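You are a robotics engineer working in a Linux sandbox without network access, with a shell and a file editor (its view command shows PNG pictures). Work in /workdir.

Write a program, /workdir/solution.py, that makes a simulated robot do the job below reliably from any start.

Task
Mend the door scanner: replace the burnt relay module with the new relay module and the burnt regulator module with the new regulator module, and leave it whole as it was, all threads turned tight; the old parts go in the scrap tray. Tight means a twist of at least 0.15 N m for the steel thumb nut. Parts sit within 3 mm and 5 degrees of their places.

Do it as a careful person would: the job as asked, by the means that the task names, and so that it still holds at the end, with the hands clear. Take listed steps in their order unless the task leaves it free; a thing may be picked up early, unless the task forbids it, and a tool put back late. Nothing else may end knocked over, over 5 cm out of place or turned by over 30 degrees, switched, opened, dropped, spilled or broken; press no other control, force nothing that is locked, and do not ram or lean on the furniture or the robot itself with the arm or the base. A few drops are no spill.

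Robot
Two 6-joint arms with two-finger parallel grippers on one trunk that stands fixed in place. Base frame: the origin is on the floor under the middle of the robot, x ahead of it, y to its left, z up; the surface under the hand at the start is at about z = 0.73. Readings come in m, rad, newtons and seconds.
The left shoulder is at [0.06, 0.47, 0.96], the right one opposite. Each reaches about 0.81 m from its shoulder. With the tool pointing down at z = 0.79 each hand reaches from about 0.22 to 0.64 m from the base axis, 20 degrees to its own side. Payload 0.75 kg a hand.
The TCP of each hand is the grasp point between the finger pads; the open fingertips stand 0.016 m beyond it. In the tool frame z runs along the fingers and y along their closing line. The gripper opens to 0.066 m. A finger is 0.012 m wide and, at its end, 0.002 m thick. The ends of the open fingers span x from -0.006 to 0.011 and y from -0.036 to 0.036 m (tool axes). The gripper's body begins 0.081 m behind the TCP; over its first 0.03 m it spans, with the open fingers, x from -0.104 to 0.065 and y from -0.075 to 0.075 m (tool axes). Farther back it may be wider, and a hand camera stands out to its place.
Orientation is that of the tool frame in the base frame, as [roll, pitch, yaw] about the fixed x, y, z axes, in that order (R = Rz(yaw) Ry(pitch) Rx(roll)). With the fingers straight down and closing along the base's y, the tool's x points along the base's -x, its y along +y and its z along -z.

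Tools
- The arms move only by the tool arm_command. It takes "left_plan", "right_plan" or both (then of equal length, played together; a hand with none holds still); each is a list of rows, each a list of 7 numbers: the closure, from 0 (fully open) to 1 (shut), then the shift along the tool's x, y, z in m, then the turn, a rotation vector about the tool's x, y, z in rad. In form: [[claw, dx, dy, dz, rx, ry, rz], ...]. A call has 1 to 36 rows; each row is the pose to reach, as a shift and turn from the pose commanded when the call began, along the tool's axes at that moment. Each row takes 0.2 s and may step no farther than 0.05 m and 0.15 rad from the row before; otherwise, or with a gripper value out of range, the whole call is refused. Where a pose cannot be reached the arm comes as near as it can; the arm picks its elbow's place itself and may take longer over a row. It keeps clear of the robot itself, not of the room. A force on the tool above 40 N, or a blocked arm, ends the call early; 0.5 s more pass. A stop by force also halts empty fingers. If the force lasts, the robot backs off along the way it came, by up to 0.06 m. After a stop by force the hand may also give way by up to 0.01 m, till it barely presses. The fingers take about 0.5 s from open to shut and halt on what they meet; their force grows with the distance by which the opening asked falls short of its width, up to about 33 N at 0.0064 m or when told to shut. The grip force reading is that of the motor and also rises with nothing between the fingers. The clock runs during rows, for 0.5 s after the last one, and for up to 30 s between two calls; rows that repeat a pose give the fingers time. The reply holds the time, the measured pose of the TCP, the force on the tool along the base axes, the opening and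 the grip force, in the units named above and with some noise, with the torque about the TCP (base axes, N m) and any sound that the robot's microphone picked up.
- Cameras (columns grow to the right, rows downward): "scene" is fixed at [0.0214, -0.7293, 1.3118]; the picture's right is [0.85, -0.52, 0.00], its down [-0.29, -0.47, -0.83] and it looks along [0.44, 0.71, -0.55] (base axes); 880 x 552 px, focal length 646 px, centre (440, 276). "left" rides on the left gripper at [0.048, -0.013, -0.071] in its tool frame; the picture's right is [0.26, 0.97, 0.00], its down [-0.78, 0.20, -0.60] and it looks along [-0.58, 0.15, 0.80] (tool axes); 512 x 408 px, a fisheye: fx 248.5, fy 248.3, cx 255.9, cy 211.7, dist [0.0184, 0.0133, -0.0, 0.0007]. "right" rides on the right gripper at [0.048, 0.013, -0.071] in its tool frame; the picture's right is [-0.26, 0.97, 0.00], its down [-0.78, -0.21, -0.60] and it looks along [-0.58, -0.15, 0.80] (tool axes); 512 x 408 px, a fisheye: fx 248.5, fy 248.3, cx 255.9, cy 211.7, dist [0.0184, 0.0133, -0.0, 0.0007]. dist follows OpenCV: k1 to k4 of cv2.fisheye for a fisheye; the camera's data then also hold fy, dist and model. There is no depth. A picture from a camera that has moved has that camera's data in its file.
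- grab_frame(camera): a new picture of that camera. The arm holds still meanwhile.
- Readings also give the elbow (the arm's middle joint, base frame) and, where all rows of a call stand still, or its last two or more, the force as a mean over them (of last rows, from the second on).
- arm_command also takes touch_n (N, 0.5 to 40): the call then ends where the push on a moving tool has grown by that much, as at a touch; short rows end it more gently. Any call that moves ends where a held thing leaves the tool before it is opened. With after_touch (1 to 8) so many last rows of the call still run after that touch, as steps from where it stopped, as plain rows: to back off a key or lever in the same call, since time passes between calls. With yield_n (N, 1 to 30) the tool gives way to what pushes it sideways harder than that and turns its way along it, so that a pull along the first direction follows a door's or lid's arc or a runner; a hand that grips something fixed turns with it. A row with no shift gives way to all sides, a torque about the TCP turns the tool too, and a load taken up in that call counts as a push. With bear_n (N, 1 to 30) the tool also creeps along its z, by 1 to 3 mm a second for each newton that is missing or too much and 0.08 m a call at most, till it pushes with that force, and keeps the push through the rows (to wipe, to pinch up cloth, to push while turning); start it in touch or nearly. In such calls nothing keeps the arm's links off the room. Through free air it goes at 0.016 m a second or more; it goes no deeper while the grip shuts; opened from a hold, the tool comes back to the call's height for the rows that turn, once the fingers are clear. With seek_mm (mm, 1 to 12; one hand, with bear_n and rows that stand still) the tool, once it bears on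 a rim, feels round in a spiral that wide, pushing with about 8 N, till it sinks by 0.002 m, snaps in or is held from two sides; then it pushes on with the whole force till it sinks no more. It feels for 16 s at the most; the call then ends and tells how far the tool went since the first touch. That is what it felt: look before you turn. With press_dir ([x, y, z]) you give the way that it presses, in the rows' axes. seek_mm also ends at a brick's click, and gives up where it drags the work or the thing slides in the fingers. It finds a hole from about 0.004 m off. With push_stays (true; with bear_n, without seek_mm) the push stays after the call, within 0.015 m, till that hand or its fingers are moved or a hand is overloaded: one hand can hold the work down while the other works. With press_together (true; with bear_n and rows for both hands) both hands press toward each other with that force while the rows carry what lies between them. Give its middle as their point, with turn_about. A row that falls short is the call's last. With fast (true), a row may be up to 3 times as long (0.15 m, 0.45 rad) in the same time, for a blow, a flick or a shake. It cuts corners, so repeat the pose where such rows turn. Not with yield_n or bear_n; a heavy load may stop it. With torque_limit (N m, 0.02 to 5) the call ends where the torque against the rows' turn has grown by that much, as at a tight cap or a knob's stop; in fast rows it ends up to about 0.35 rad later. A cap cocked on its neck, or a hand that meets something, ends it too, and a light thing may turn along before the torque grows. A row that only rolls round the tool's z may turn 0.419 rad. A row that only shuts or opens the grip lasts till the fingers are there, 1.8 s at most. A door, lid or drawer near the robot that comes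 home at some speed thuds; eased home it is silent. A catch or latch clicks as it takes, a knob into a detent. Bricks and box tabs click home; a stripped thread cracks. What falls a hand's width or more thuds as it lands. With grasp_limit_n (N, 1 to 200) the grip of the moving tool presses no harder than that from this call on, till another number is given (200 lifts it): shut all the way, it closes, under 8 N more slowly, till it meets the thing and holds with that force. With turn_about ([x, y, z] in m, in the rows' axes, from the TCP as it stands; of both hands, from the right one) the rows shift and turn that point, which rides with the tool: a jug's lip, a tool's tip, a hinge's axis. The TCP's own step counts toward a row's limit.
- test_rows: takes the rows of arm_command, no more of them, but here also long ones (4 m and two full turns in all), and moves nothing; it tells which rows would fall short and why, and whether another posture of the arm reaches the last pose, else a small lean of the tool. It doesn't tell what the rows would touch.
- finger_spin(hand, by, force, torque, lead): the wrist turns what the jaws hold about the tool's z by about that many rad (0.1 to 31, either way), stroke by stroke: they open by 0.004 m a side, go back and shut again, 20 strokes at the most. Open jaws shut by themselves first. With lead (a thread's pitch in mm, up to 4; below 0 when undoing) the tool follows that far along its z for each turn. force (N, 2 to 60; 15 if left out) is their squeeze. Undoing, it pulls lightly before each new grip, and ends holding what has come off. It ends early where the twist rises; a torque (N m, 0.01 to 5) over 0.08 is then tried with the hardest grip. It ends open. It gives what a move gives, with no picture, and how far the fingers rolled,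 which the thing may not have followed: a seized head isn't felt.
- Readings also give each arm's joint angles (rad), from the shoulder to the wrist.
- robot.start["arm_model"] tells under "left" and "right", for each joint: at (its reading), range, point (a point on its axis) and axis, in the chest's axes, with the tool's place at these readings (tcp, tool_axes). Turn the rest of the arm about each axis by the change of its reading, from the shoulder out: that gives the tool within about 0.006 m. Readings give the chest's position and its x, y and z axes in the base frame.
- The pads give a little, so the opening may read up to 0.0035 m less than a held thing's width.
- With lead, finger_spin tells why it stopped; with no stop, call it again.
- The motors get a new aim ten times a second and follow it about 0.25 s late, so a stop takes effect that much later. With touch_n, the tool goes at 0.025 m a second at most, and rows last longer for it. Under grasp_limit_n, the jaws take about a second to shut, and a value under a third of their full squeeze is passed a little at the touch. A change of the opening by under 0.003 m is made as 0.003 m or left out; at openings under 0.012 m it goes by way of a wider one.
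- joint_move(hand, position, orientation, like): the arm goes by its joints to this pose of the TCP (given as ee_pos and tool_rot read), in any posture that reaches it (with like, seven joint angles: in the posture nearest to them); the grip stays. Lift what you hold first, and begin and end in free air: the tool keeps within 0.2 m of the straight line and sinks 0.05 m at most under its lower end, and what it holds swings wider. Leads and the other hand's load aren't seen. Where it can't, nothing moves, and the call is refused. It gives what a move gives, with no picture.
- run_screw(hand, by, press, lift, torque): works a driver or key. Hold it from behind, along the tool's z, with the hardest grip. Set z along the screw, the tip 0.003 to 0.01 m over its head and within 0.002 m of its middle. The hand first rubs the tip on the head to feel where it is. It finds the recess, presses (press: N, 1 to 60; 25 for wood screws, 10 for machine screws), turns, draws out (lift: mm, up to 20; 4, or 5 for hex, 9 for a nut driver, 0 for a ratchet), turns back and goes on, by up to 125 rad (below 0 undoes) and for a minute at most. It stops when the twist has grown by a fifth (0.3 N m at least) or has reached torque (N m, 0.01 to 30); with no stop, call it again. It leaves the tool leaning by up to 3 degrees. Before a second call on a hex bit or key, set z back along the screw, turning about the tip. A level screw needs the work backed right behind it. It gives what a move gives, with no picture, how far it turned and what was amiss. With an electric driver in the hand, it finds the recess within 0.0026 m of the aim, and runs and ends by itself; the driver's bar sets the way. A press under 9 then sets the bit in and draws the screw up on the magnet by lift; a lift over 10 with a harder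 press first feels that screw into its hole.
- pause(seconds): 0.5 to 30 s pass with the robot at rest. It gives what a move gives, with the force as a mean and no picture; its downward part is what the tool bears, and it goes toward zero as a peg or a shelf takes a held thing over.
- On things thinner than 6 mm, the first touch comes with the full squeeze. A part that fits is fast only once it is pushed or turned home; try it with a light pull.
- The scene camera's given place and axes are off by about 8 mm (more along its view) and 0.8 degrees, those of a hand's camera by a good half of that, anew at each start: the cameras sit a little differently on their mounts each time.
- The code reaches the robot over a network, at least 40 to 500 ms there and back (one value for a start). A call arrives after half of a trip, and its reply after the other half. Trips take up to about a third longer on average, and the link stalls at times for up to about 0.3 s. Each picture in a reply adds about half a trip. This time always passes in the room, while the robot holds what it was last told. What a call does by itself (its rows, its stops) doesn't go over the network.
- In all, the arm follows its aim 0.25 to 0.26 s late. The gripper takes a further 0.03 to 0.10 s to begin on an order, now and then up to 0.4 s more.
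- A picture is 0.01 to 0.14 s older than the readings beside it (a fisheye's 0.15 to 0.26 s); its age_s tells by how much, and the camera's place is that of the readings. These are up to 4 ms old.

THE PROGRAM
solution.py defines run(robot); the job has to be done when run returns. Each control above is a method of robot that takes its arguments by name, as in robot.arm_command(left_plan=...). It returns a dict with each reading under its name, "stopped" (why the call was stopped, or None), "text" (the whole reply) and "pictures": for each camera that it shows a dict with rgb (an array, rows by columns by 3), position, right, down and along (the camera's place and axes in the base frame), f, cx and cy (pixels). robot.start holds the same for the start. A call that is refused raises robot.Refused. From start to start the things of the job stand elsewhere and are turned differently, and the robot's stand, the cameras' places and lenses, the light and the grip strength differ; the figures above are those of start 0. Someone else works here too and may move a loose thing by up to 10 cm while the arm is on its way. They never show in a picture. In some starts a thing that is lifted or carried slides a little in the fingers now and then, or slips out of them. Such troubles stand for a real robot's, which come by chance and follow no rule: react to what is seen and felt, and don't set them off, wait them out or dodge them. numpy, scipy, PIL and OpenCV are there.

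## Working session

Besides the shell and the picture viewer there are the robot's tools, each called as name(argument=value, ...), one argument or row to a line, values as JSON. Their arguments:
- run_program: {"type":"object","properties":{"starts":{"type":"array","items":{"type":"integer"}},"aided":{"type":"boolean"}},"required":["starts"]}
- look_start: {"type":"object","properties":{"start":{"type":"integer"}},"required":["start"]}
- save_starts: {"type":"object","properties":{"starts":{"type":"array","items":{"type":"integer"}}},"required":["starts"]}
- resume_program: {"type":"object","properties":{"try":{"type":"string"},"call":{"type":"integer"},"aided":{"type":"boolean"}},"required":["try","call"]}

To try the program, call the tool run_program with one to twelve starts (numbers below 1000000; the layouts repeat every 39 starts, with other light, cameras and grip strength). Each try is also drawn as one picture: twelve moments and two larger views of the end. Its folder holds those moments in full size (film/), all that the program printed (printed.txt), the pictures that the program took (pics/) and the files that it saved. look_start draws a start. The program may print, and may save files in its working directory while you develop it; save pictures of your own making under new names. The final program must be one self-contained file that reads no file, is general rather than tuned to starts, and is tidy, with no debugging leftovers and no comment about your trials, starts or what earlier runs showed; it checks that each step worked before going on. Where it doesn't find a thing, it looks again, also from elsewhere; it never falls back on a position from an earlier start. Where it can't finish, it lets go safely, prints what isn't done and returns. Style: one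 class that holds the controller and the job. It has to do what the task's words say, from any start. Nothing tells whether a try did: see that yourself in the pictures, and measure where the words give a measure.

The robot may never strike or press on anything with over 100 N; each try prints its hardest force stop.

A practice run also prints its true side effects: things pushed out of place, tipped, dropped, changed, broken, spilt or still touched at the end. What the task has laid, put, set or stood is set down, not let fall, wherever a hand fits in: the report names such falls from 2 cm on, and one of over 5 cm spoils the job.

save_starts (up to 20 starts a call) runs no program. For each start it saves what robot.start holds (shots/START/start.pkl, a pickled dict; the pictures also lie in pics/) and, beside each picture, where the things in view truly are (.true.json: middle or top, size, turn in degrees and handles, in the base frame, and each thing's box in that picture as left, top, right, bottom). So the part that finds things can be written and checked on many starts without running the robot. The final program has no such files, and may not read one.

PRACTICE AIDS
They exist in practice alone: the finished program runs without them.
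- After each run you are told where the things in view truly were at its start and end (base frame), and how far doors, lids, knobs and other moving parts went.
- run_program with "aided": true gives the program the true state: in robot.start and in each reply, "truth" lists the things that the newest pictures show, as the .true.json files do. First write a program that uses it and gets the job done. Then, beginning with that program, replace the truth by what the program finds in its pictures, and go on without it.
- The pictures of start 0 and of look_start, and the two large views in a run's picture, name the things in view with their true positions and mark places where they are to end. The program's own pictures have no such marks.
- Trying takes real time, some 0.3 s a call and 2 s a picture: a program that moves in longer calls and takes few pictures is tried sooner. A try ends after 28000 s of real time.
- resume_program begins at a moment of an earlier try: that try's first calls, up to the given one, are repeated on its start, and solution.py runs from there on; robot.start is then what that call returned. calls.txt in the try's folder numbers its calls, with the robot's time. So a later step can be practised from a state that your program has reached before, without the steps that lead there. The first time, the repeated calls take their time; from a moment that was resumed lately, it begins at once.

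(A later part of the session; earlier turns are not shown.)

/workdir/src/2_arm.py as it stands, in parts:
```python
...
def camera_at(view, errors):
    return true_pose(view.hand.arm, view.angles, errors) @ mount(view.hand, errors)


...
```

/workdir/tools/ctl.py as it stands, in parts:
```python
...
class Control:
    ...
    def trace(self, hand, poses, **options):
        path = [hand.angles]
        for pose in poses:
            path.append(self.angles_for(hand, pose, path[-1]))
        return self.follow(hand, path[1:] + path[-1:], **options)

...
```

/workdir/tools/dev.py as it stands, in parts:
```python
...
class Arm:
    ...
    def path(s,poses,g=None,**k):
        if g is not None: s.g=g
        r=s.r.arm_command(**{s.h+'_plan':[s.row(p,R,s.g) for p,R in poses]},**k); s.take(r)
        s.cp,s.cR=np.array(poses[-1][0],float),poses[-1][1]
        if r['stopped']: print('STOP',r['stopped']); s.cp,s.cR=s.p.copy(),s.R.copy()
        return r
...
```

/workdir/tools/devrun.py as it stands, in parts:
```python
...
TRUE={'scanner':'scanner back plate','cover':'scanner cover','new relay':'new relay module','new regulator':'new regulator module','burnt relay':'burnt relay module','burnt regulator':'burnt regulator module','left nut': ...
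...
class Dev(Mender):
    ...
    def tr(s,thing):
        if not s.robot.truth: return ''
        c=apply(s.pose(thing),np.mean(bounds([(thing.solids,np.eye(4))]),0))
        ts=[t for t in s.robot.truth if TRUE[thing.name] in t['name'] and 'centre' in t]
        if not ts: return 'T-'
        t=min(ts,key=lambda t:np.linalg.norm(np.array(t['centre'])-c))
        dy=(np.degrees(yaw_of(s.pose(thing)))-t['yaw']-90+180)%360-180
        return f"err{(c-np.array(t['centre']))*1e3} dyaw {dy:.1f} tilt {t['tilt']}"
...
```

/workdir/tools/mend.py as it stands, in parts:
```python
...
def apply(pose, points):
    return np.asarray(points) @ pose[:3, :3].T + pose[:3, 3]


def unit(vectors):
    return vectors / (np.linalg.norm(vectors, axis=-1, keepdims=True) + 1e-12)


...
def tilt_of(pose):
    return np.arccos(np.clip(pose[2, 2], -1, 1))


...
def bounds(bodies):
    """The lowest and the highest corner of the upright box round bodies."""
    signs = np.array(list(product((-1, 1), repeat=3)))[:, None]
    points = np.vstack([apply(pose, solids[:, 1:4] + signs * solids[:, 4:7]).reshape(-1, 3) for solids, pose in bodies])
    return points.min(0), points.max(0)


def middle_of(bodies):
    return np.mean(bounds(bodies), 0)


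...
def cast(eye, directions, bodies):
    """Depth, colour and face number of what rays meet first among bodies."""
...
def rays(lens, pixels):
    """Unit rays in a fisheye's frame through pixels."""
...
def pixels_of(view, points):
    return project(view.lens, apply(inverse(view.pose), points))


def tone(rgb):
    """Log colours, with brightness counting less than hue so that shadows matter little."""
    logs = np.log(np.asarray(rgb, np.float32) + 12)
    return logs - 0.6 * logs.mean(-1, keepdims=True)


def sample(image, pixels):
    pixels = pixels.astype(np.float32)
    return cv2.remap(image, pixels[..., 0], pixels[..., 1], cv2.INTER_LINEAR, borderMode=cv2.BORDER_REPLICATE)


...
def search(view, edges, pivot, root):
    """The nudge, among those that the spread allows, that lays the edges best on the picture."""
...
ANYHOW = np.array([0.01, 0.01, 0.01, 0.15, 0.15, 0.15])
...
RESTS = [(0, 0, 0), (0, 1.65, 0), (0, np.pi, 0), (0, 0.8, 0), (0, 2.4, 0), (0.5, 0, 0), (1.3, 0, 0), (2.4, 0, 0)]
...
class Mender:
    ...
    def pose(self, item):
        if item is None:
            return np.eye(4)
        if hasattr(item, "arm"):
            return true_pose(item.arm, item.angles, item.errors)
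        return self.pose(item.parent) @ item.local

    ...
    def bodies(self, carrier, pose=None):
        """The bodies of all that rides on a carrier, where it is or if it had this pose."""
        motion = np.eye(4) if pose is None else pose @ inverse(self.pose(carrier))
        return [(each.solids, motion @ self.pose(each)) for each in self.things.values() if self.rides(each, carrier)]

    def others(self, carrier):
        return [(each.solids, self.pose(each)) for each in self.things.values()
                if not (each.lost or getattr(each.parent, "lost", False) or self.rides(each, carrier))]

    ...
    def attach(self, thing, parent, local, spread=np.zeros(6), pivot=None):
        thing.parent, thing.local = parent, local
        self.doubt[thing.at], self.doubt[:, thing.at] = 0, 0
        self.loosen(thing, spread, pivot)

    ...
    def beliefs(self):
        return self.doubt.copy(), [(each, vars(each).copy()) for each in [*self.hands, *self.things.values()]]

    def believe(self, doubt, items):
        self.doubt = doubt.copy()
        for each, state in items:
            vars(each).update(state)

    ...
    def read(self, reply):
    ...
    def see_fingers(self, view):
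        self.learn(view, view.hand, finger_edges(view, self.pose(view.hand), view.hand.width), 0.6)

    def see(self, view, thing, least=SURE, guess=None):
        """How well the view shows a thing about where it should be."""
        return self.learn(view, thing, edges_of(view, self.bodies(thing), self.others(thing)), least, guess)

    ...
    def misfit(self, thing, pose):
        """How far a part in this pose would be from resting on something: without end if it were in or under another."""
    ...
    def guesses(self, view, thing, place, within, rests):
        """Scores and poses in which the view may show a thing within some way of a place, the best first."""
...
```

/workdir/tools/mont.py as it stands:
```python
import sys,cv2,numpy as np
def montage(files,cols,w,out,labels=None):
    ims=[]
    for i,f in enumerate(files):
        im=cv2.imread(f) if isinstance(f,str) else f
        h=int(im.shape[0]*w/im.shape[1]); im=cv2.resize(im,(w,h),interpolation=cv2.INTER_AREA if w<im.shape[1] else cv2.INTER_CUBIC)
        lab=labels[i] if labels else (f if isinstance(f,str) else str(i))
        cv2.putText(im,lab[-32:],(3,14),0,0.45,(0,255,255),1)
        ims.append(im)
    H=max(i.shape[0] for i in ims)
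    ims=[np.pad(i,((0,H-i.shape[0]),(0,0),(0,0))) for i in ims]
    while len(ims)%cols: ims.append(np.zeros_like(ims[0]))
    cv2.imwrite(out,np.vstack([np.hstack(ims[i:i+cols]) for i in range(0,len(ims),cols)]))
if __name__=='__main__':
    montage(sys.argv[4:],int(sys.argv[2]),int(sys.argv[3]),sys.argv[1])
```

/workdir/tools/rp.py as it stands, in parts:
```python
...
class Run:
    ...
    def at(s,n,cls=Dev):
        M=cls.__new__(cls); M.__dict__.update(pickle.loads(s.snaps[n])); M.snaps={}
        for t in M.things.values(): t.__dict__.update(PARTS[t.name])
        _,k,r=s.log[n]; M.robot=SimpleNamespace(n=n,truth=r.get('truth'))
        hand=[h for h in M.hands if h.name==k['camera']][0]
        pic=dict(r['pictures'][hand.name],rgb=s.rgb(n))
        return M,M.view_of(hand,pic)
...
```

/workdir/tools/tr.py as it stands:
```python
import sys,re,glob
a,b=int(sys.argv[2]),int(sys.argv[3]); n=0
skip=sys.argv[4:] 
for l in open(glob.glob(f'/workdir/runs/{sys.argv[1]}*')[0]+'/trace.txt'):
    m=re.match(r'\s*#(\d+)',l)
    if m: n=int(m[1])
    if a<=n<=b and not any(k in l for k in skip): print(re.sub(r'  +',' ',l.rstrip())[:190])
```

```bash
cd /workdir && cat > /tmp/t.py <<'X'
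import glob,re,collections
out=[]
for d in sorted(glob.glob('runs/0[23][05789]*/trace.txt')):
    L=open(d).read().split('\n'); cur=None
    for l in L:
        m=re.search(r'#(\d+) +(wiggle_in) ',l)
        if m: cur=[]; out.append(cur); n=None; continue
        if cur is not None and 'settle' in l: n=int(l[1:].split()[0])
        elif cur is not None and n and 'see' in l: cur.append(int(l[1:].split()[0])-n-2); n=None
        if 'release' in l or 'Trouble' in l: cur=None
print(out)
X
./py /tmp/t.py; python tools/tr.py 038_start56 150 360 TEST trial guesses settle | cut -c1-170 | head -90
```

```text
[[8], [], [1], [2], [7], [5], [8], [1], [1], [1], [1], [7], [2], [7], [2], [2], [8], [1], [1], [7], [1], [1], [9, 1], [1], [9, 8], [1], [2], [2], [1], [7], [1], [3], [1], [4], [8], [3], [1], [1], [1], [3], [7], [1], [9, 1], [2], [8], [3], [1], [1], [8], [8], [3], [7], [1], [1], [1], [1], [1], [7], [8], [7], [8], [1], [1], [1], [2], [1], [5], [1], [3], [7], [8], [8], [2], [1], [8], [1], [1], [8], [5], [8], [2], [1], [1], [4], [1], [3], [1], [7], [1], [1], [2], [1], [5], [1], [8], [2], [1], [7], [2], [5], [7], [2], [], [6], [1], [1], [3], [7], [5], [9, 9, 9, 9], [9, 9, 9, 9], [9, 8], [], [9, 9, 9, 8], [1], [1], [2], [3]]
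#152 grip l 0 (14,) -> 21.4
#155 grip l 36 () -> 35.5
#158 see l scanner: ok 0.9 d[-0.1 0.2 0.2][-0.1 -0.1 0.3] (375.1,0.2,0.0|1.1,t0) err[ 0.1 -1.8 0.5] dyaw 0.1 tilt 0
#161 grip l 0 (14,) -> 21.8
#164 grip l 36 () -> 36.5
#167 see l scanner: ok 0.89 d[-0.2 0. 0.3][-0.1 -0.1 0.4] (374.8,0.3,0.0|1.4,t0) err[-0.2 -1.7 0.5] dyaw -0.6 tilt 0
#170 grip l 0 (14,) -> 21.8
#173 grip l 36 () -> 35.6
#176 see l scanner: ok 0.89 d[-0.9 0.4 -0.2][ 0. -0.1 0.1] (374.0,0.6,0.0|1.5,t0) err[-0. -2.4 0.5] dyaw -0.5 tilt 0
#177 grip l 0 (14,) -> 22.0
#180 grip l 36 () -> 35.8
#183 see l scanner: ok 0.89 d[-0.8 0.2 0.3][-0.1 -0.1 0.8] (373.2,0.8,0.0|2.3,t0) err[ 0.2 -2.2 0.5] dyaw -0.7 tilt 0
#185 grip l 0 (14,) -> 22.1
#188 grip l 36 () -> 36.0
#191 see l scanner: ok 0.88 d[-1.6 0.4 0.1][0. 0. 0.9] (371.8,1.2,0.0|3.2,t0) err[-0.2 -2.8 0.5] dyaw -0.8 tilt 0
#193 grip l 0 (200,) -> 21.8
#196 match scanner 0.52 (372.0,1.6,-0.8|3.5,t0) err[-0.2 -2.8 0.5] dyaw -0.8 tilt 0
#196 set_down left left nut (320.1,164.2,0.0|-48.4,t0)
#196 INJECT drop left nut at (367.9,67.4,87.2|-51.4,t0) row 1 of 7
Trouble: the left nut was DROPPED
#198 free_hands
#198 lose left nut
#199 grip l 18 () -> 18.0
#204 look_over left [338. 125. 835.] 0.17 0
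#206 inspect left nut (369.2,65.9,84.3|3.2,t4)
#206 look_over left [370. 65. 833.] 0.139 -1.2
#208 look_over left [370. 65. 833.] 0.139 1.2
#210 inspected left nut True (342.5,27.1,55.0|3.5,t104) None err[-26.7 89.5 -13.7] dyaw -0.5 tilt 0
#210 put_aside left nut
#212 plan left nut 164 goals 1.8s None
#212 lose left nut
Trouble: no hand gets at the left nut
#212 free_hands
#215 look_over left [350. 28. 794.] 0.17 0
#218 inspect left nut (356.4,-55.8,76.8|15.0,t94)
#218 look_over right [349. -58. 817.] 0.128 -1.2
#223 look_over right [349. -58. 817.] 0.128 1.2
#225 inspected left nut True (376.3,-63.7,75.1|11.4,t147) None err[-3.5 -2.1 2.2] dyaw 7.4 tilt 0
#225 put_aside left nut
#230 plan left nut 164 goals 0.3s left w23 o43 grasp[-0.3 0. 9.1] at(371.7,-64.2,67.3|-5.4,t134) goal(465.8,258.5,7.0|45.0,t54) hand(460.4,253.2,12.0|45.0,t134)
#230 pick left nut
#233 see l left nut: ok 0.4 d[-0.5 -0.8 -0.9][ 0.1 -0.8 0. ] (376.1,-64.4,74.5|11.5,t147) err[-3.7 -2.8 1.6] dyaw 7.5 tilt 0
#235 see l left nut: ok 0.4 d[ 0.2 0.1 -0. ][-0. 0.4 -0.1] (376.2,-64.3,74.4|11.4,t147) err[-3.5 -2.8 1.5] dyaw 7.4 tilt 0
#238 grip l 0 () -> 21.1
#238 set_down left left nut (465.8,258.5,7.0|45.0,t54)
 #239 STOPPED stopped in row 4 (left hand): the held thing left the tool; the commanded pose is now the measured one
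Trouble: the left nut has slipped out of the fingers
#239 free_hands
#239 lose left nut
#240 grip l 18 () -> 18.0
#246 look_over right [ 500. -200.] 0.17 2
#249 inspect left nut (365.0,-87.1,18.3|89.7,t100)
#249 look_over right [365. -94. 758.] 0.068 -1.2
#252 look_over right [365. -94. 758.] 0.068 1.2
#254 inspected left nut True (379.3,-64.5,72.9|-176.2,t138) None err[-0.4 3.1 0.7] dyaw 173.8 tilt 0
#254 put_aside left nut
#256 plan left nut 164 goals 2.8s None
#256 lose left nut
Trouble: no hand gets at the left nut
#256 free_hands
#259 look_over right [378. -59. 807.] 0.17 0
#261 look_over left [360. 340.] 0.17 2
#264 inspect left nut (327.1,295.2,29.8|-0.0,t3)
#264 look_over left [328. 295. 778.] 0.083 -1.2
#267 look_over left [328. 295. 778.] 0.083 1.2
#269 inspected left nut True (318.0,283.1,12.8|-164.2,t79) None err[ -5.9 170.7 3. ] dyaw -79.2 tilt 90
#269 put_aside left nut
#274 plan left nut 164 goals 0.2s left w23 o43 grasp[-0. -0. 9.] at(315.5,291.6,14.4|108.7,t151) goal(460.6,253.3,0.0|0.0,t0) hand(460.6,253.3,9.0|-90.0,t130)
#274 pick left nut
#277 see l left nut: NO 0.28 d[-0.5 1.7 -0.7][0.8 0.1 0.3] (318.0,283.1,12.8|-164.2,t79) err[ -5.9 170.7 3. ] dyaw -79.2 tilt 90
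#277 see l left nut: ok 0.56 d[-1.2 4.2 0.2][-1. -0.4 -0.3] (316.8,287.2,12.9|-164.6,t80) err[ -7.1 174.8 3.1] dyaw -79.6 tilt 90
#279 see l left nut: ok 0.5 d[0.7 0.9 0.1][-0.4 -0.2 0.1] (317.2,288.1,13.0|-164.5,t81) err[ -6.8 175.7 3.1] dyaw -79.5 tilt 90
#284 grip l 0 () -> 13.9
#284 lose left nut
Trouble: the fingers missed the left nut
#284 free_hands
#285 grip l 32 () -> 31.9
#292 look_over left [280. 100.] 0.17 0
#294 inspect left nut (445.4,191.3,16.7|120.6,t95)
#294 look_over left [450. 184. 757.] 0.068 -1.2
#296 look_over left [450. 184. 757.] 0.068 1.2
#298 inspected left nut True (470.8,146.7,9.5|-162.1,t81) None err[146.6 34.3 -0.4] dyaw -77.1 tilt 90
#298 put_aside new relay
#302 plan new relay 322 goals 0.2s left w16 o36 grasp[ 2. 0.4 13. ] at(465.9,172.2,14.1|105.9,t175) goal(375.2,183.8,0.0|0.0,t0) hand(377.2,184.2,13.0|90.0,t175)
#302 pick new relay
#305 see l new relay: ok 0.6 d[-0.2 -0.2 0. ][ 0. 0.1 -0.2] (464.0,171.0,1.1|18.5,t0) err[ 1. -2.1 1. ] dyaw -0.5 tilt 0
#307 see l new relay: ok 0.8 d[ 0.1 -0.1 -0.2][0. 0.1 0. ] (464.0,170.9,1.0|18.5,t0) err[ 1.1 -2.2 0.9] dyaw -0.5 tilt 0
#310 grip l 0 () -> 14.2
#310 set_down left new relay (375.2,183.8,0.0|0.0,t0)
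#311 INJECT drop new relay at (463.1,172.6,30.4|18.2,t1) row 1 of 6
```

```bash
cd /workdir && for d in runs/03[5-8]* runs/04[013]*; do echo -n "$(basename $d):$(grep -c 'inspected.*True' $d/trace.txt)/$(grep -c 'inspected.*False' $d/trace.txt) "; done; echo; cat > tools/reinsp.py <<'X'
"""re-run logged inspections offline, keep every trial's measures"""
from rp import *
import re
def corr(view,bodies,others):
    corners = pixels_of(view, np.array(list(product(*zip(*bounds(bodies))))))
    pixels = np.array(list(product(*np.linspace(corners.min(0), corners.max(0), 30).T)))
    pixels = pixels[sample(view.clear, pixels[None])[0] > 0]
    if len(pixels) < 200: return 0,0,0
    d=rays(view.lens, pixels) @ view.pose[:3, :3].T
    e,w,s=(unit((t - t.mean(0)).ravel()) for t in (tone(cast(view.pose[:3,3],d,bodies+others)[1]),tone(cast(view.pose[:3,3],d,others)[1]).astype(float), sample(view.tones, pixels[None])[0]))
    return e@s, w@s, e@w
jobs=[]
for d in sorted(glob.glob('/workdir/runs/03[5-8]*')+glob.glob('/workdir/runs/04[013]*')):
    L=open(d+'/trace.txt').read().split('\n'); k=collections.Counter() if 0 else {}
    for i,l in enumerate(L):
        m=re.search(r'#(\d+) +inspect (.*) \(([-\d.]+),([-\d.]+),',l)
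        if m:
            e=next((x for x in L[i:] if 'inspected' in x),None); lo=[x for x in L[i+1:i+12] if 'look_over' in x][:2]
            if not e or len(lo)<2: continue
            n1,n2=int(lo[1][1:].split()[0]),int(e[1:].split()[0]); ok='True' in e
            key=(m[2],ok); k[key]=k.get(key,0)+1
            if k[key]<=(9 if ok else 4): jobs.append((os.path.basename(d),m[2],n1,n2,[float(x) for x in re.search(r'\[(.*)\]',lo[0])[1].split()],ok))
part=int(sys.argv[1]); print(len(jobs)); out=[]; R=None
for rn,name,n1,n2,place,ok in jobs[part::2]:
    if R is None or not R.dir.endswith(rn): R=Run(rn)
    if n1 not in R.snaps or n2 not in R.snaps: continue
    M,v2=R.at(n2,Mender); M.see_fingers(v2); _,v1=R.at(n1,Mender); v1.hand=v2.hand; v1.pose=camera_at(v1,v1.hand.errors)
    t=M.things[name]; views=[v1,v2]; before=M.beliefs(); trials=[]
    truth=[x for n in (n1,n2) for x in R.log[n][2].get('truth',[]) if TRUE[name] in x['name'] and 'centre' in x]
    if name.endswith('nut'):
        o=M.things['left nut' if name=='right nut' else 'right nut']; truth=[x for x in truth if o.lost or np.linalg.norm(middle_of(M.bodies(o))-x['centre'])>0.012]
    for view,other in (views,views[::-1]):
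        for _,g in M.guesses(view,t,np.array(place)*1e-3,0.015,RESTS)[:4]:
            M.attach(t,None,g,ANYHOW); sc=[M.see(view,t,0.2,np.eye(4)),M.see(other,t,0.2)]
            c=apply(M.pose(t),np.mean(bounds([(t.solids,np.eye(4))]),0)); tr=min(truth,key=lambda x:np.linalg.norm(c-x['centre']),default=None)
            trials.append(dict(share=sc,corr=[corr(v,M.bodies(t),M.others(t)) for v in views],misfit=M.misfit(t,M.pose(t)),pose=M.pose(t),err=np.linalg.norm(c-tr['centre']) if tr else 1,dt=abs(np.degrees(tilt_of(M.pose(t)))-tr['tilt']) if tr else 99))
            M.believe(*before)
    out.append((rn,name,n2,ok,trials)); pickle.dump(out,open(f'/tmp/insp{part}.pkl','wb'))
X
export OMP_NUM_THREADS=1 OPENBLAS_NUM_THREADS=1; (./py tools/reinsp.py 0 > /tmp/i0.txt 2>&1 &); timeout 560 ./py tools/reinsp.py 1 2>&1 | tail -3; cat /tmp/i0.txt
```

```text
035_start0:4/1 035_start24:2/1 035_start25:3/0 035_start28:10/0 035_start31:4/0 035_start7:5/0 036_start28:3/0 037_start40:5/0 037_start41:4/2 037_start42:2/1 037_start43:4/0 037_start44:4/0 037_start45:2/0 037_start46:2/0 037_start47:7/0 037_start48:6/0 037_start49:2/0 037_start50:2/0 037_start51:3/0 038_start42:4/30 038_start52:6/0 038_start53:6/1 038_start54:5/1 038_start55:70/15 038_start56:14/2 038_start57:5/64 038_start58:12/1 040_start42:2/0 041_start42:5/0 043_start42:2/0 
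```

```bash
cd /workdir && pgrep -af python; ls; ls backup; wc -l src/*; ls /tmp/insp*.pkl; ls runs | tail -20
```

```text
backup
build.sh
dev.sh
pics
py
runs
shots
solution.py
src
start0
tools
view
mend_023.py
mend_026.py
mend_030.py
mend_035.py
mend_038.py
solution_039.py
src_038
  428 src/1_geo.py
  235 src/2_arm.py
  363 src/3_ctl.py
  614 src/4_job.py
 1640 total
/tmp/insp0.pkl
/tmp/insp1.pkl
037_start48
037_start49
037_start50
037_start51
038_start42
038_start52
038_start53
038_start54
038_start55
038_start56
038_start57
038_start58
039_start100
039_start101
039_start102
039_start103
040_start42
041_start42
042_start42
043_start42
```

```bash
cd /workdir && mkdir -p backup/src_043 && cp src/* backup/src_043/ && cp tools/mend.py backup/mend_043.py && cat src/1_geo.py
```

```text
"""Mend the door scanner: swap its two burnt modules for the new ones and close it up again.

The arms are soft and their readings are off, so all fine work goes by the hand cameras: models of the parts are
fitted to the edges in each picture, and one Kalman filter keeps the parts' poses together with the arms' errors.
A hand's pose is that of the point midway between its fingertips.
"""
from functools import cache
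from itertools import combinations, islice, product
from operator import itemgetter
from types import SimpleNamespace

import cv2
import numpy as np
from scipy.linalg import block_diag
from scipy.spatial.transform import Rotation

MM = 0.001
UP = np.array([0.0, 0.0, 1.0])
DOWN = np.diag([-1.0, 1.0, -1.0])
BOARD_TOP = 0.741
BOARD_COLOUR = (110, 125, 140)
first_of = itemgetter(0)


# Poses

def turn(vector):
    return Rotation.from_rotvec(vector).as_matrix()


def turn_of(matrix):
    return Rotation.from_matrix(matrix[:3, :3]).as_rotvec()


def yaw_of(pose):
    return np.arctan2(pose[1, 0] - pose[0, 1], pose[0, 0] + pose[1, 1])


def frame(place=(0, 0, 0), axes=np.eye(3)):
    pose = np.eye(4)
    pose[:3, :3], pose[:3, 3] = axes, place
    return pose


def standing(place, yaw=0.0, height=BOARD_TOP):
    return frame((place[0], place[1], height), turn(yaw * UP))


def inverse(pose):
    return frame(-pose[:3, :3].T @ pose[:3, 3], pose[:3, :3].T)


def apply(pose, points):
    return np.asarray(points) @ pose[:3, :3].T + pose[:3, 3]


def unit(vectors):
    return vectors / (np.linalg.norm(vectors, axis=-1, keepdims=True) + 1e-12)


def nudge(step, pivot):
    """The motion that turns by step[3:] about the pivot and shifts by step[:3]."""
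    axes = turn(step[3:])
    return frame(pivot + step[:3] - axes @ pivot, axes)


def moved(pose, shift, twist=(0, 0, 0)):
    return nudge(np.r_[shift, twist], pose[:3, 3]) @ pose


def raised(pose, height):
    return moved(pose, height * UP)


def backed(pose, distance):
    return pose @ frame(-distance * UP)


def tilt_of(pose):
    return np.arccos(np.clip(pose[2, 2], -1, 1))


def difference(goal, pose):
    """The shift and turn, in the outer frame's axes, that lead from a pose to a goal."""
    return np.r_[goal[:3, 3] - pose[:3, 3], turn_of(goal[:3, :3] @ pose[:3, :3].T)]


def spiral(count, gap):
    """Level shifts that begin with none and spread evenly outward."""
    numbers = np.arange(count)
    return gap * np.sqrt(numbers)[:, None] * np.c_[np.cos(2.4 * numbers), np.sin(2.4 * numbers), 0 * numbers]


def carried(lever):
    """What turns a nudge about one point into the same nudge about a point this far from it."""
    return np.block([[np.eye(3), np.cross(np.eye(3), lever).T], [np.zeros((3, 3)), np.eye(3)]])


# Shapes. A solid is a row: round or not, middle, half sizes, colour, and the weight of its edges in a fit, which is
# negative for bare metal, whose brightness can't be foretold. A body is a pair of solids and their pose.

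def block(x, y, across, along, foot, top, colour=(0, 0, 0), weight=1):
    return [0, *(MM * np.array([x, y, (foot + top) / 2, across / 2, along / 2, (top - foot) / 2])), *colour, weight]


def disc(x, y, diameter, foot, top, colour, weight=1):
    return [1, *block(x, y, diameter, diameter, foot, top, colour, weight)[1:]]


def bounds(bodies):
    """The lowest and the highest corner of the upright box round bodies."""
    signs = np.array(list(product((-1, 1), repeat=3)))[:, None]
    points = np.vstack([apply(pose, solids[:, 1:4] + signs * solids[:, 4:7]).reshape(-1, 3) for solids, pose in bodies])
    return points.min(0), points.max(0)


def middle_of(bodies):
    return np.mean(bounds(bodies), 0)


def gap_between(box, other):
    return np.maximum(other[0] - box[1], box[0] - other[1])[..., :2].max(-1)


def crossings(solids, pose, origins, directions):
    """How far rays go till they enter, and till they leave, the extent of each solid along each of its axes."""
    origin = apply(inverse(pose), origins)[:, None] - solids[:, 1:4]
    way = (directions @ pose[:3, :3] + 1e-12)[:, None]
    middle, half = -origin / way, solids[:, 4:7] / np.abs(way)
    near, far = middle - half, middle + half
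    discs = solids[:, 0] == 1
    flat = (way[..., :2] ** 2).sum(-1)
    closest = -(origin[:, discs, :2] * way[..., :2]).sum(-1) / flat
    chord = closest ** 2 - ((origin[:, discs, :2] ** 2).sum(-1) - solids[discs, 4] ** 2) / flat
    chord = np.where(chord > 0, np.sqrt(np.abs(chord)), -np.inf)
    near[:, discs, :2], far[:, discs, :2] = (closest - chord)[..., None], (closest + chord)[..., None]
    return near, far


def cast(eye, directions, bodies):
    """Depth, colour and face number of what rays meet first among bodies."""
    count = len(directions)
    depth, colour, face = np.full(count, np.inf), np.full((count, 3), BOARD_COLOUR, float), np.full(count, -1)
    for number, (solids, pose) in enumerate(bodies):
        near, far = crossings(solids, pose, eye[None], directions)
        enter = near.max(-1)
        enter[(enter > far.min(-1)) | (enter < 0)] = np.inf
        first, each = enter.argmin(1), np.arange(count)
        side, nearer = near[each, first].argmax(-1), enter[each, first] < depth
        depth[nearer] = enter[each, first][nearer]
        colour[nearer] = (solids[first, 7:10] * np.where(np.abs(pose[2, side]) > 0.7, 1, 0.7)[:, None])[nearer]
        face[nearer] = (1000 * number + 3 * first + side)[nearer]
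    return depth, colour, face


def overlap(points, way, bodies, margin=0.0):
    """How far points must go this way to be past all bodies by a margin."""
    most = -np.inf
    for solids, pose in bodies:
        solids = solids + margin * np.isin(np.arange(11), (4, 5, 6))
        size = np.linalg.norm(np.abs(solids[:, 1:4]) + solids[:, 4:7], axis=1).max()
        near, far = crossings(solids, pose, points[np.linalg.norm(np.cross(points - pose[:3, 3], way), axis=1) < size], way[None])
        most = far.min(-1)[far.min(-1) > near.max(-1)].max(initial=most)
    return most


def outline(solids, eye, spacing):
    """Points, tangents and solid numbers along the edges of solids, as seen from an eye in their frame."""
    points, tangents, owners = [], [], []
    for number, solid in enumerate(solids):
        middle, half = solid[1:4], solid[4:7]
        step = spacing * np.linalg.norm(middle - eye)
        levels = (1, -1) if half[2] > 0.3 * MM else (1,)
        lines = []
        if solid[0]:
            angle = np.linspace(0, 2 * np.pi, max(10, int(2 * np.pi * half[0] / step)), endpoint=False)
            ring = np.c_[np.cos(angle), np.sin(angle), 0 * angle]
            for level in levels:
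                points.append(middle + half * (ring + level * UP))
                tangents.append(np.cross(UP, ring))
            towards = eye - middle
            spread = np.arccos(half[0] / max(half[0], np.hypot(*towards[:2])))
            for angle in np.arctan2(towards[1], towards[0]) + np.array([-spread, spread]):
                lines.append(([np.cos(angle), np.sin(angle), 0], 2))
        else:
            for a in (-1, 1):
                lines += [([0, a, level], 0) for level in levels] + [([a, 0, level], 1) for level in levels]
                lines += [([a, b, 0], 2) for b in (-1, 1)]
        for corner, axis in lines:
            count = min(int(2 * half[axis] / step + 0.3), 40)
            along = (np.arange(count) + 0.7) / (count + 0.4) * 2 - 1
            points.append(middle + half * (corner + along[:, None] * np.eye(3)[axis]))
            tangents.append(np.tile(np.eye(3)[axis], (count, 1)))
        owners += [number] * (sum(map(len, points)) - len(owners))
    return np.vstack(points), np.vstack(tangents), np.array(owners, int)


def skeleton(bodies):
    """Points along all edges of bodies."""
    return np.vstack([apply(pose, outline(solids, 10 * UP, 0.0008)[0]) for solids, pose in bodies] + [np.zeros((0, 3))])


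def struts(corners, count):
    """Points along the lines between all corners of a convex shape."""
    return np.vstack([np.linspace(first, last, count) for first, last in combinations(corners, 2)])


def lying(solids, tilt):
    """The pose in which solids, tilted by this rotation vector, rest on the origin."""
    points = skeleton([(solids, frame(axes=turn(tilt)))])
    return frame(-np.r_[(points.min(0) + points.max(0))[:2] / 2, points[:, 2].min()], turn(tilt))


# Pictures

def project(lens, points):
    """Pixels of points given in a fisheye's frame."""
    side = np.hypot(points[:, 0], points[:, 1]) + 1e-12
    angle = np.arctan2(side, points[:, 2])
    radius = angle * np.polyval([*lens["dist"][::-1], 1], angle ** 2)
    return points[:, :2] * (radius / side)[:, None] * [lens["f"], lens["fy"]] + [lens["cx"], lens["cy"]]


def rays(lens, pixels):
    """Unit rays in a fisheye's frame through pixels."""
    flat = (pixels - [lens["cx"], lens["cy"]]) / [lens["f"], lens["fy"]]
    angle = radius = np.linalg.norm(flat, axis=1) + 1e-12
    for _ in range(8):
        angle = radius / np.polyval([*lens["dist"][::-1], 1], angle ** 2)
    return np.c_[flat * (np.sin(angle) / radius)[:, None], np.cos(angle)]


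def pixels_of(view, points):
    return project(view.lens, apply(inverse(view.pose), points))


def tone(rgb):
    """Log colours, with brightness counting less than hue so that shadows matter little."""
    logs = np.log(np.asarray(rgb, np.float32) + 12)
    return logs - 0.6 * logs.mean(-1, keepdims=True)


def sample(image, pixels):
    pixels = pixels.astype(np.float32)
    return cv2.remap(image, pixels[..., 0], pixels[..., 1], cv2.INTER_LINEAR, borderMode=cv2.BORDER_REPLICATE)


def contrast(change, expected):
    """The part of a change of tone that is as expected, and the size expected; where none is, any change will do."""
    size, grey = np.linalg.norm(expected, axis=-1), expected.mean(-1, keepdims=True)
    hue = expected - grey
    way = unit(hue + grey * np.minimum(grey ** 2 / ((hue ** 2).mean(-1, keepdims=True) + 1e-9), 1))
    along = np.where(size > 0, (change * way).sum(-1), np.linalg.norm(change, axis=-1))
    return along, np.where(size > 0, np.minimum(size, 0.7), 0.3)


def edges_seen(view, bodies, others, spacing=0.016):
    """The bodies' edge points that the view should show, with the change of tone expected across each."""
    eye, found = view.pose[:3, 3], []
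    for number, (solids, pose) in enumerate(bodies):
        point, tangent, owner = outline(solids, apply(inverse(pose), eye), spacing)
        found.append((apply(pose, point), tangent @ pose[:3, :3].T, 1000 * number + 3 * owner, solids[owner, 10]))
    points, tangents, owners, weights = map(np.concatenate, zip(*found))
    pixels = pixels_of(view, points)
    along = pixels_of(view, points + MM * tangents) - pixels
    normals, reach = unit(along[:, ::-1] * [1, -1]), np.linalg.norm(points - eye, axis=1)
    beside = pixels + np.array([-2.2, -0.15, 0.15, 2.2])[:, None, None] * normals
    depth, colour, face = cast(eye, rays(view.lens, beside.reshape(-1, 2)) @ view.pose[:3, :3].T, bodies + others)
    depth, colour, face = depth.reshape(4, -1), colour.reshape(4, -1, 3), face.reshape(4, -1)
    own = ((face >= owners) & (face < owners + 3) & (np.abs(depth - reach) < 2 * MM))[1:3].any(0)
    change = (tone(colour[2]) - tone(colour[1])) * (weights > 0)[:, None]
    alone = np.abs(colour[[0, 3]] - colour[[1, 2]]).max((0, 2)) < 1
    size = np.where(weights < 0, 1, np.linalg.norm(change, axis=1))
    weights = np.abs(weights) * np.where(alone, 1, 0.3) * np.minimum(size / 0.4, 1) ** 2
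    keep = own & (face[1] != face[2]) & (size > 0.05)
    keep &= (sample(view.clear, pixels[None])[0] > 0) & (np.linalg.norm(along, axis=1) * reach > 0.06)
    return SimpleNamespace(points=points[keep], normals=normals[keep], change=change[keep], owners=owners[keep],
                           weights=weights[keep])


def edges_of(view, bodies, others):
    """The edges of bodies that move as one among others, as a function of their motion."""
    return lambda motion: edges_seen(view, [(solids, motion @ pose) for solids, pose in bodies], others)


def slopes(view, points, pivot):
    """Pixels of points, and how they shift with each part of a nudge."""
    pixels = pixels_of(view, points)
    shifted = [pixels_of(view, apply(nudge(step, pivot), points)) for step in 1e-5 * np.eye(6)]
    return pixels, (np.stack(shifted, -1) - pixels[..., None]) / 1e-5


def measure(view, edges, pixels, span):
    """How far along its normal each edge lies from its pixel, and how clearly it shows."""
    steps = np.arange(-span - 2, span + 2.1, 0.5)
    each = np.arange(len(pixels))
    line = pixels[:, None] + steps[:, None] * edges.normals[:, None]
    aside = edges.normals[:, None, ::-1] * [1, -1]
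    profile = sum(sample(view.rgb, line + k * aside) for k in (-1, 0, 1)) / 3
    change = tone(profile[:, 4:]) - tone(profile[:, :-4])
    response, size = contrast(change, edges.change[:, None])
    match = response / (np.linalg.norm(change, axis=2) + 1e-6)
    peak = (response[:, 1:-1] >= response[:, :-2]) & (response[:, 1:-1] >= response[:, 2:])
    clarity = (np.clip(response / (0.03 + 0.35 * size), 0, 1) * np.clip(2 * match - 0.5, 0, 1))[:, 1:-1] * peak
    best = (clarity * np.exp(-0.5 * (steps[3:-3] / span) ** 2)).argmax(1)
    local = profile[each[:, None], np.clip(best[:, None] + 3 + np.arange(-5, 6), 0, len(steps) - 1)]
    rise = np.einsum("nsc,nc->ns", np.diff(local, axis=1), unit(local[:, 8] - local[:, 2]))
    rise = np.clip(rise - 0.3 * rise.max(1, keepdims=True), 0, None) ** 2
    offset = steps[best + 3] + (rise * (np.arange(-4.5, 5) / 2)).sum(1) / (rise.sum(1) + 1e-9)
    return offset, clarity[each, best]


def search(view, edges, pivot, root):
    """The nudge, among those that the spread allows, that lays the edges best on the picture."""
    rng = np.random.default_rng(0)
    pixels, slope = slopes(view, edges.points, pivot)
    width = np.sqrt(((slope @ root) ** 2).sum((1, 2)).mean())
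    best, scale = np.zeros((1, 6)), 1.0
    while width * scale > 1.2:
        blur = np.clip(width * scale / 5, 1, 3)
        tries = best[rng.integers(len(best), size=1000)] + scale * rng.normal(size=(1000, 6))
        tries[:len(best)] = best
        few = rng.permutation(len(pixels))[:200]
        smooth = cv2.GaussianBlur(view.tones, (0, 0), blur)
        spots = pixels[few] + np.tensordot(tries @ root.T, slope[few], (1, 2))
        across = (0.7 + blur) * edges.normals[few]
        response, size = contrast(sample(smooth, spots + across) - sample(smooth, spots - across), edges.change[few])
        score = np.clip(response / (0.03 + 0.5 * size), -0.2, 1) @ edges.weights[few] / edges.weights[few].sum()
        best = tries[np.argsort(0.004 * (tries ** 2).sum(1) - score)[:15]]
        scale *= 0.55
    return root @ best[0]


def share_of(edges, found):
    """The share of edges found, in which the few short ones that fix a long thing's place count as much as the rest."""
    moments = [(edges.normals.T * weights) @ edges.normals + 0.03 * weights.sum() * np.eye(2)
               for weights in (edges.weights * found, edges.weights)]
    return np.sqrt(np.linalg.det(moments[0]) / np.linalg.det(moments[1]))


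def fit(view, model, pivot, root, motion=None):
    """Move a model till its edges lie on the view's picture, beginning with the given motion or with a search.

    root is a square root of the covariance of the nudge about the pivot. Returns the motion, the share of the edges
    found in place (None if they are out of sight), and the covariance that is left.
    """
    unseen = np.eye(4), None, root @ root.T
    if motion is None:
        edges = model(np.eye(4))
        if len(edges.points) < 12:
            return unseen
        motion = nudge(search(view, edges, pivot, root), pivot)
    for spans in ((4, 3, 3), (2.5, 2, 2)):
        edges, start = model(motion), inverse(motion)
        if len(edges.points) < 12:
            return unseen
        for span in spans:
            pixels, slope = slopes(view, apply(motion @ start, edges.points), apply(motion, pivot))
            offsets, found = measure(view, edges, pixels, span)
            rows = np.einsum("ni,nij->nj", edges.normals, slope) @ root
            gone = np.linalg.solve(root, np.r_[apply(motion, pivot) - pivot, turn_of(motion)])
            step = np.zeros(6)
            for _ in range(5):
                weighted = rows.T * edges.weights * found / (1 + ((offsets - rows @ step) / (0.35 * span)) ** 2) ** 2
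                normal = weighted @ rows + np.eye(6)
                step = np.linalg.solve(normal, weighted @ offsets - gone)
            motion = nudge(root @ step, apply(motion, pivot)) @ motion
    return motion, share_of(edges, found * (np.abs(offsets - rows @ step) < 1)), root @ np.linalg.inv(normal) @ root.T


def resemblance(view, bodies, others):
    """The correlation between the picture's colours and those expected of bodies and what lies round them."""
    corners = pixels_of(view, np.array(list(product(*zip(*bounds(bodies))))))
    pixels = np.array(list(product(*np.linspace(corners.min(0), corners.max(0), 30).T)))
    pixels = pixels[sample(view.clear, pixels[None])[0] > 0]
    if len(pixels) < 200:
        return 0
    colours = cast(view.pose[:3, 3], rays(view.lens, pixels) @ view.pose[:3, :3].T, bodies + others)[1]
    expected, seen = (unit((tones - tones.mean(0)).ravel()) for tones in (tone(colours), sample(view.tones, pixels[None])[0]))
    return expected @ seen


def grain(tones):
    """How clearly and in which direction tones change, whichever side is the brighter."""
    rows, columns = np.gradient(tones, axis=(0, 1))
    doubled = ((rows + 1j * columns) ** 2).sum(2)
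    return np.dstack([doubled.real, doubled.imag]) / (np.abs(doubled)[..., None] + 0.001)


def correlate(image, pattern):
    return sum(cv2.filter2D(image[..., k], -1, pattern[..., k]) for k in range(image.shape[2]))


def look_alikes(view, bodies, area, level, count):
    """Scores and poses of the spots in an area, this far over the board, that look most like the bodies from above."""
    cell, eye = np.linalg.norm(bounds(bodies)[1][:2]) / 12, 50 * UP
    across = cell * np.arange(-16, 17)
    directions = unit(np.array(list(product(across, across, [0]))) - eye)
    depth, _, face = cast(eye, directions, bodies)
    height = BOARD_TOP + level + eye[2] - np.median(depth[face >= 0])
    xs, ys = (np.arange(first - 8 * cell, last + 8 * cell, cell) for first, last in zip(*area))
    grid = np.stack(np.meshgrid(xs, ys, [height], indexing="ij"), -1)[:, :, 0]
    pixels = pixels_of(view, grid.reshape(-1, 3)).reshape(len(xs), len(ys), 2)
    clear = sample(view.clear, pixels) > 0
    if not clear.any():
        return []
    tones = sample(cv2.GaussianBlur(view.tones, (0, 0), 0.3 * view.lens["f"] * cell / (view.pose[2, 3] - height)), pixels)
    lines = grain(tones) * clear[..., None]
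    tones = (tones - np.median(tones[clear], axis=0)) * clear[..., None]
    yaws, scores = np.arange(24) * np.pi / 12, []
    for yaw in yaws:
        _, colour, face = cast(eye, directions @ turn(yaw * UP), bodies)
        support = cv2.dilate((face >= 0).reshape(33, 33).astype(np.float32), np.ones((7, 7)))
        support /= support.sum()
        pattern = cv2.GaussianBlur(tone(colour).reshape(33, 33, 3), (0, 0), 0.6)
        drawing = grain(pattern)
        pattern -= np.tensordot(support, pattern)
        own = np.tensordot(support, pattern ** 2).sum()
        seen = cv2.filter2D((tones ** 2).sum(2), -1, support) - (cv2.filter2D(tones, -1, support) ** 2).sum(2)
        scores.append(correlate(tones, support[..., None] * pattern) / np.sqrt(own * (seen + 0.2 * own))
                      + correlate(lines, drawing) / np.linalg.norm(drawing, axis=2).sum())
    best, found = np.max(scores, 0) * clear, []
    while len(found) < count and best.max() > 0.3:
        spot = np.unravel_index(best.argmax(), best.shape)
        yaw = yaws[np.argmax([score[spot] for score in scores])]
        found.append((best[spot], standing(grid[spot], yaw, BOARD_TOP + level)))
        best[np.linalg.norm(grid - grid[spot], axis=2) < 8 * cell] = 0
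    return found
```

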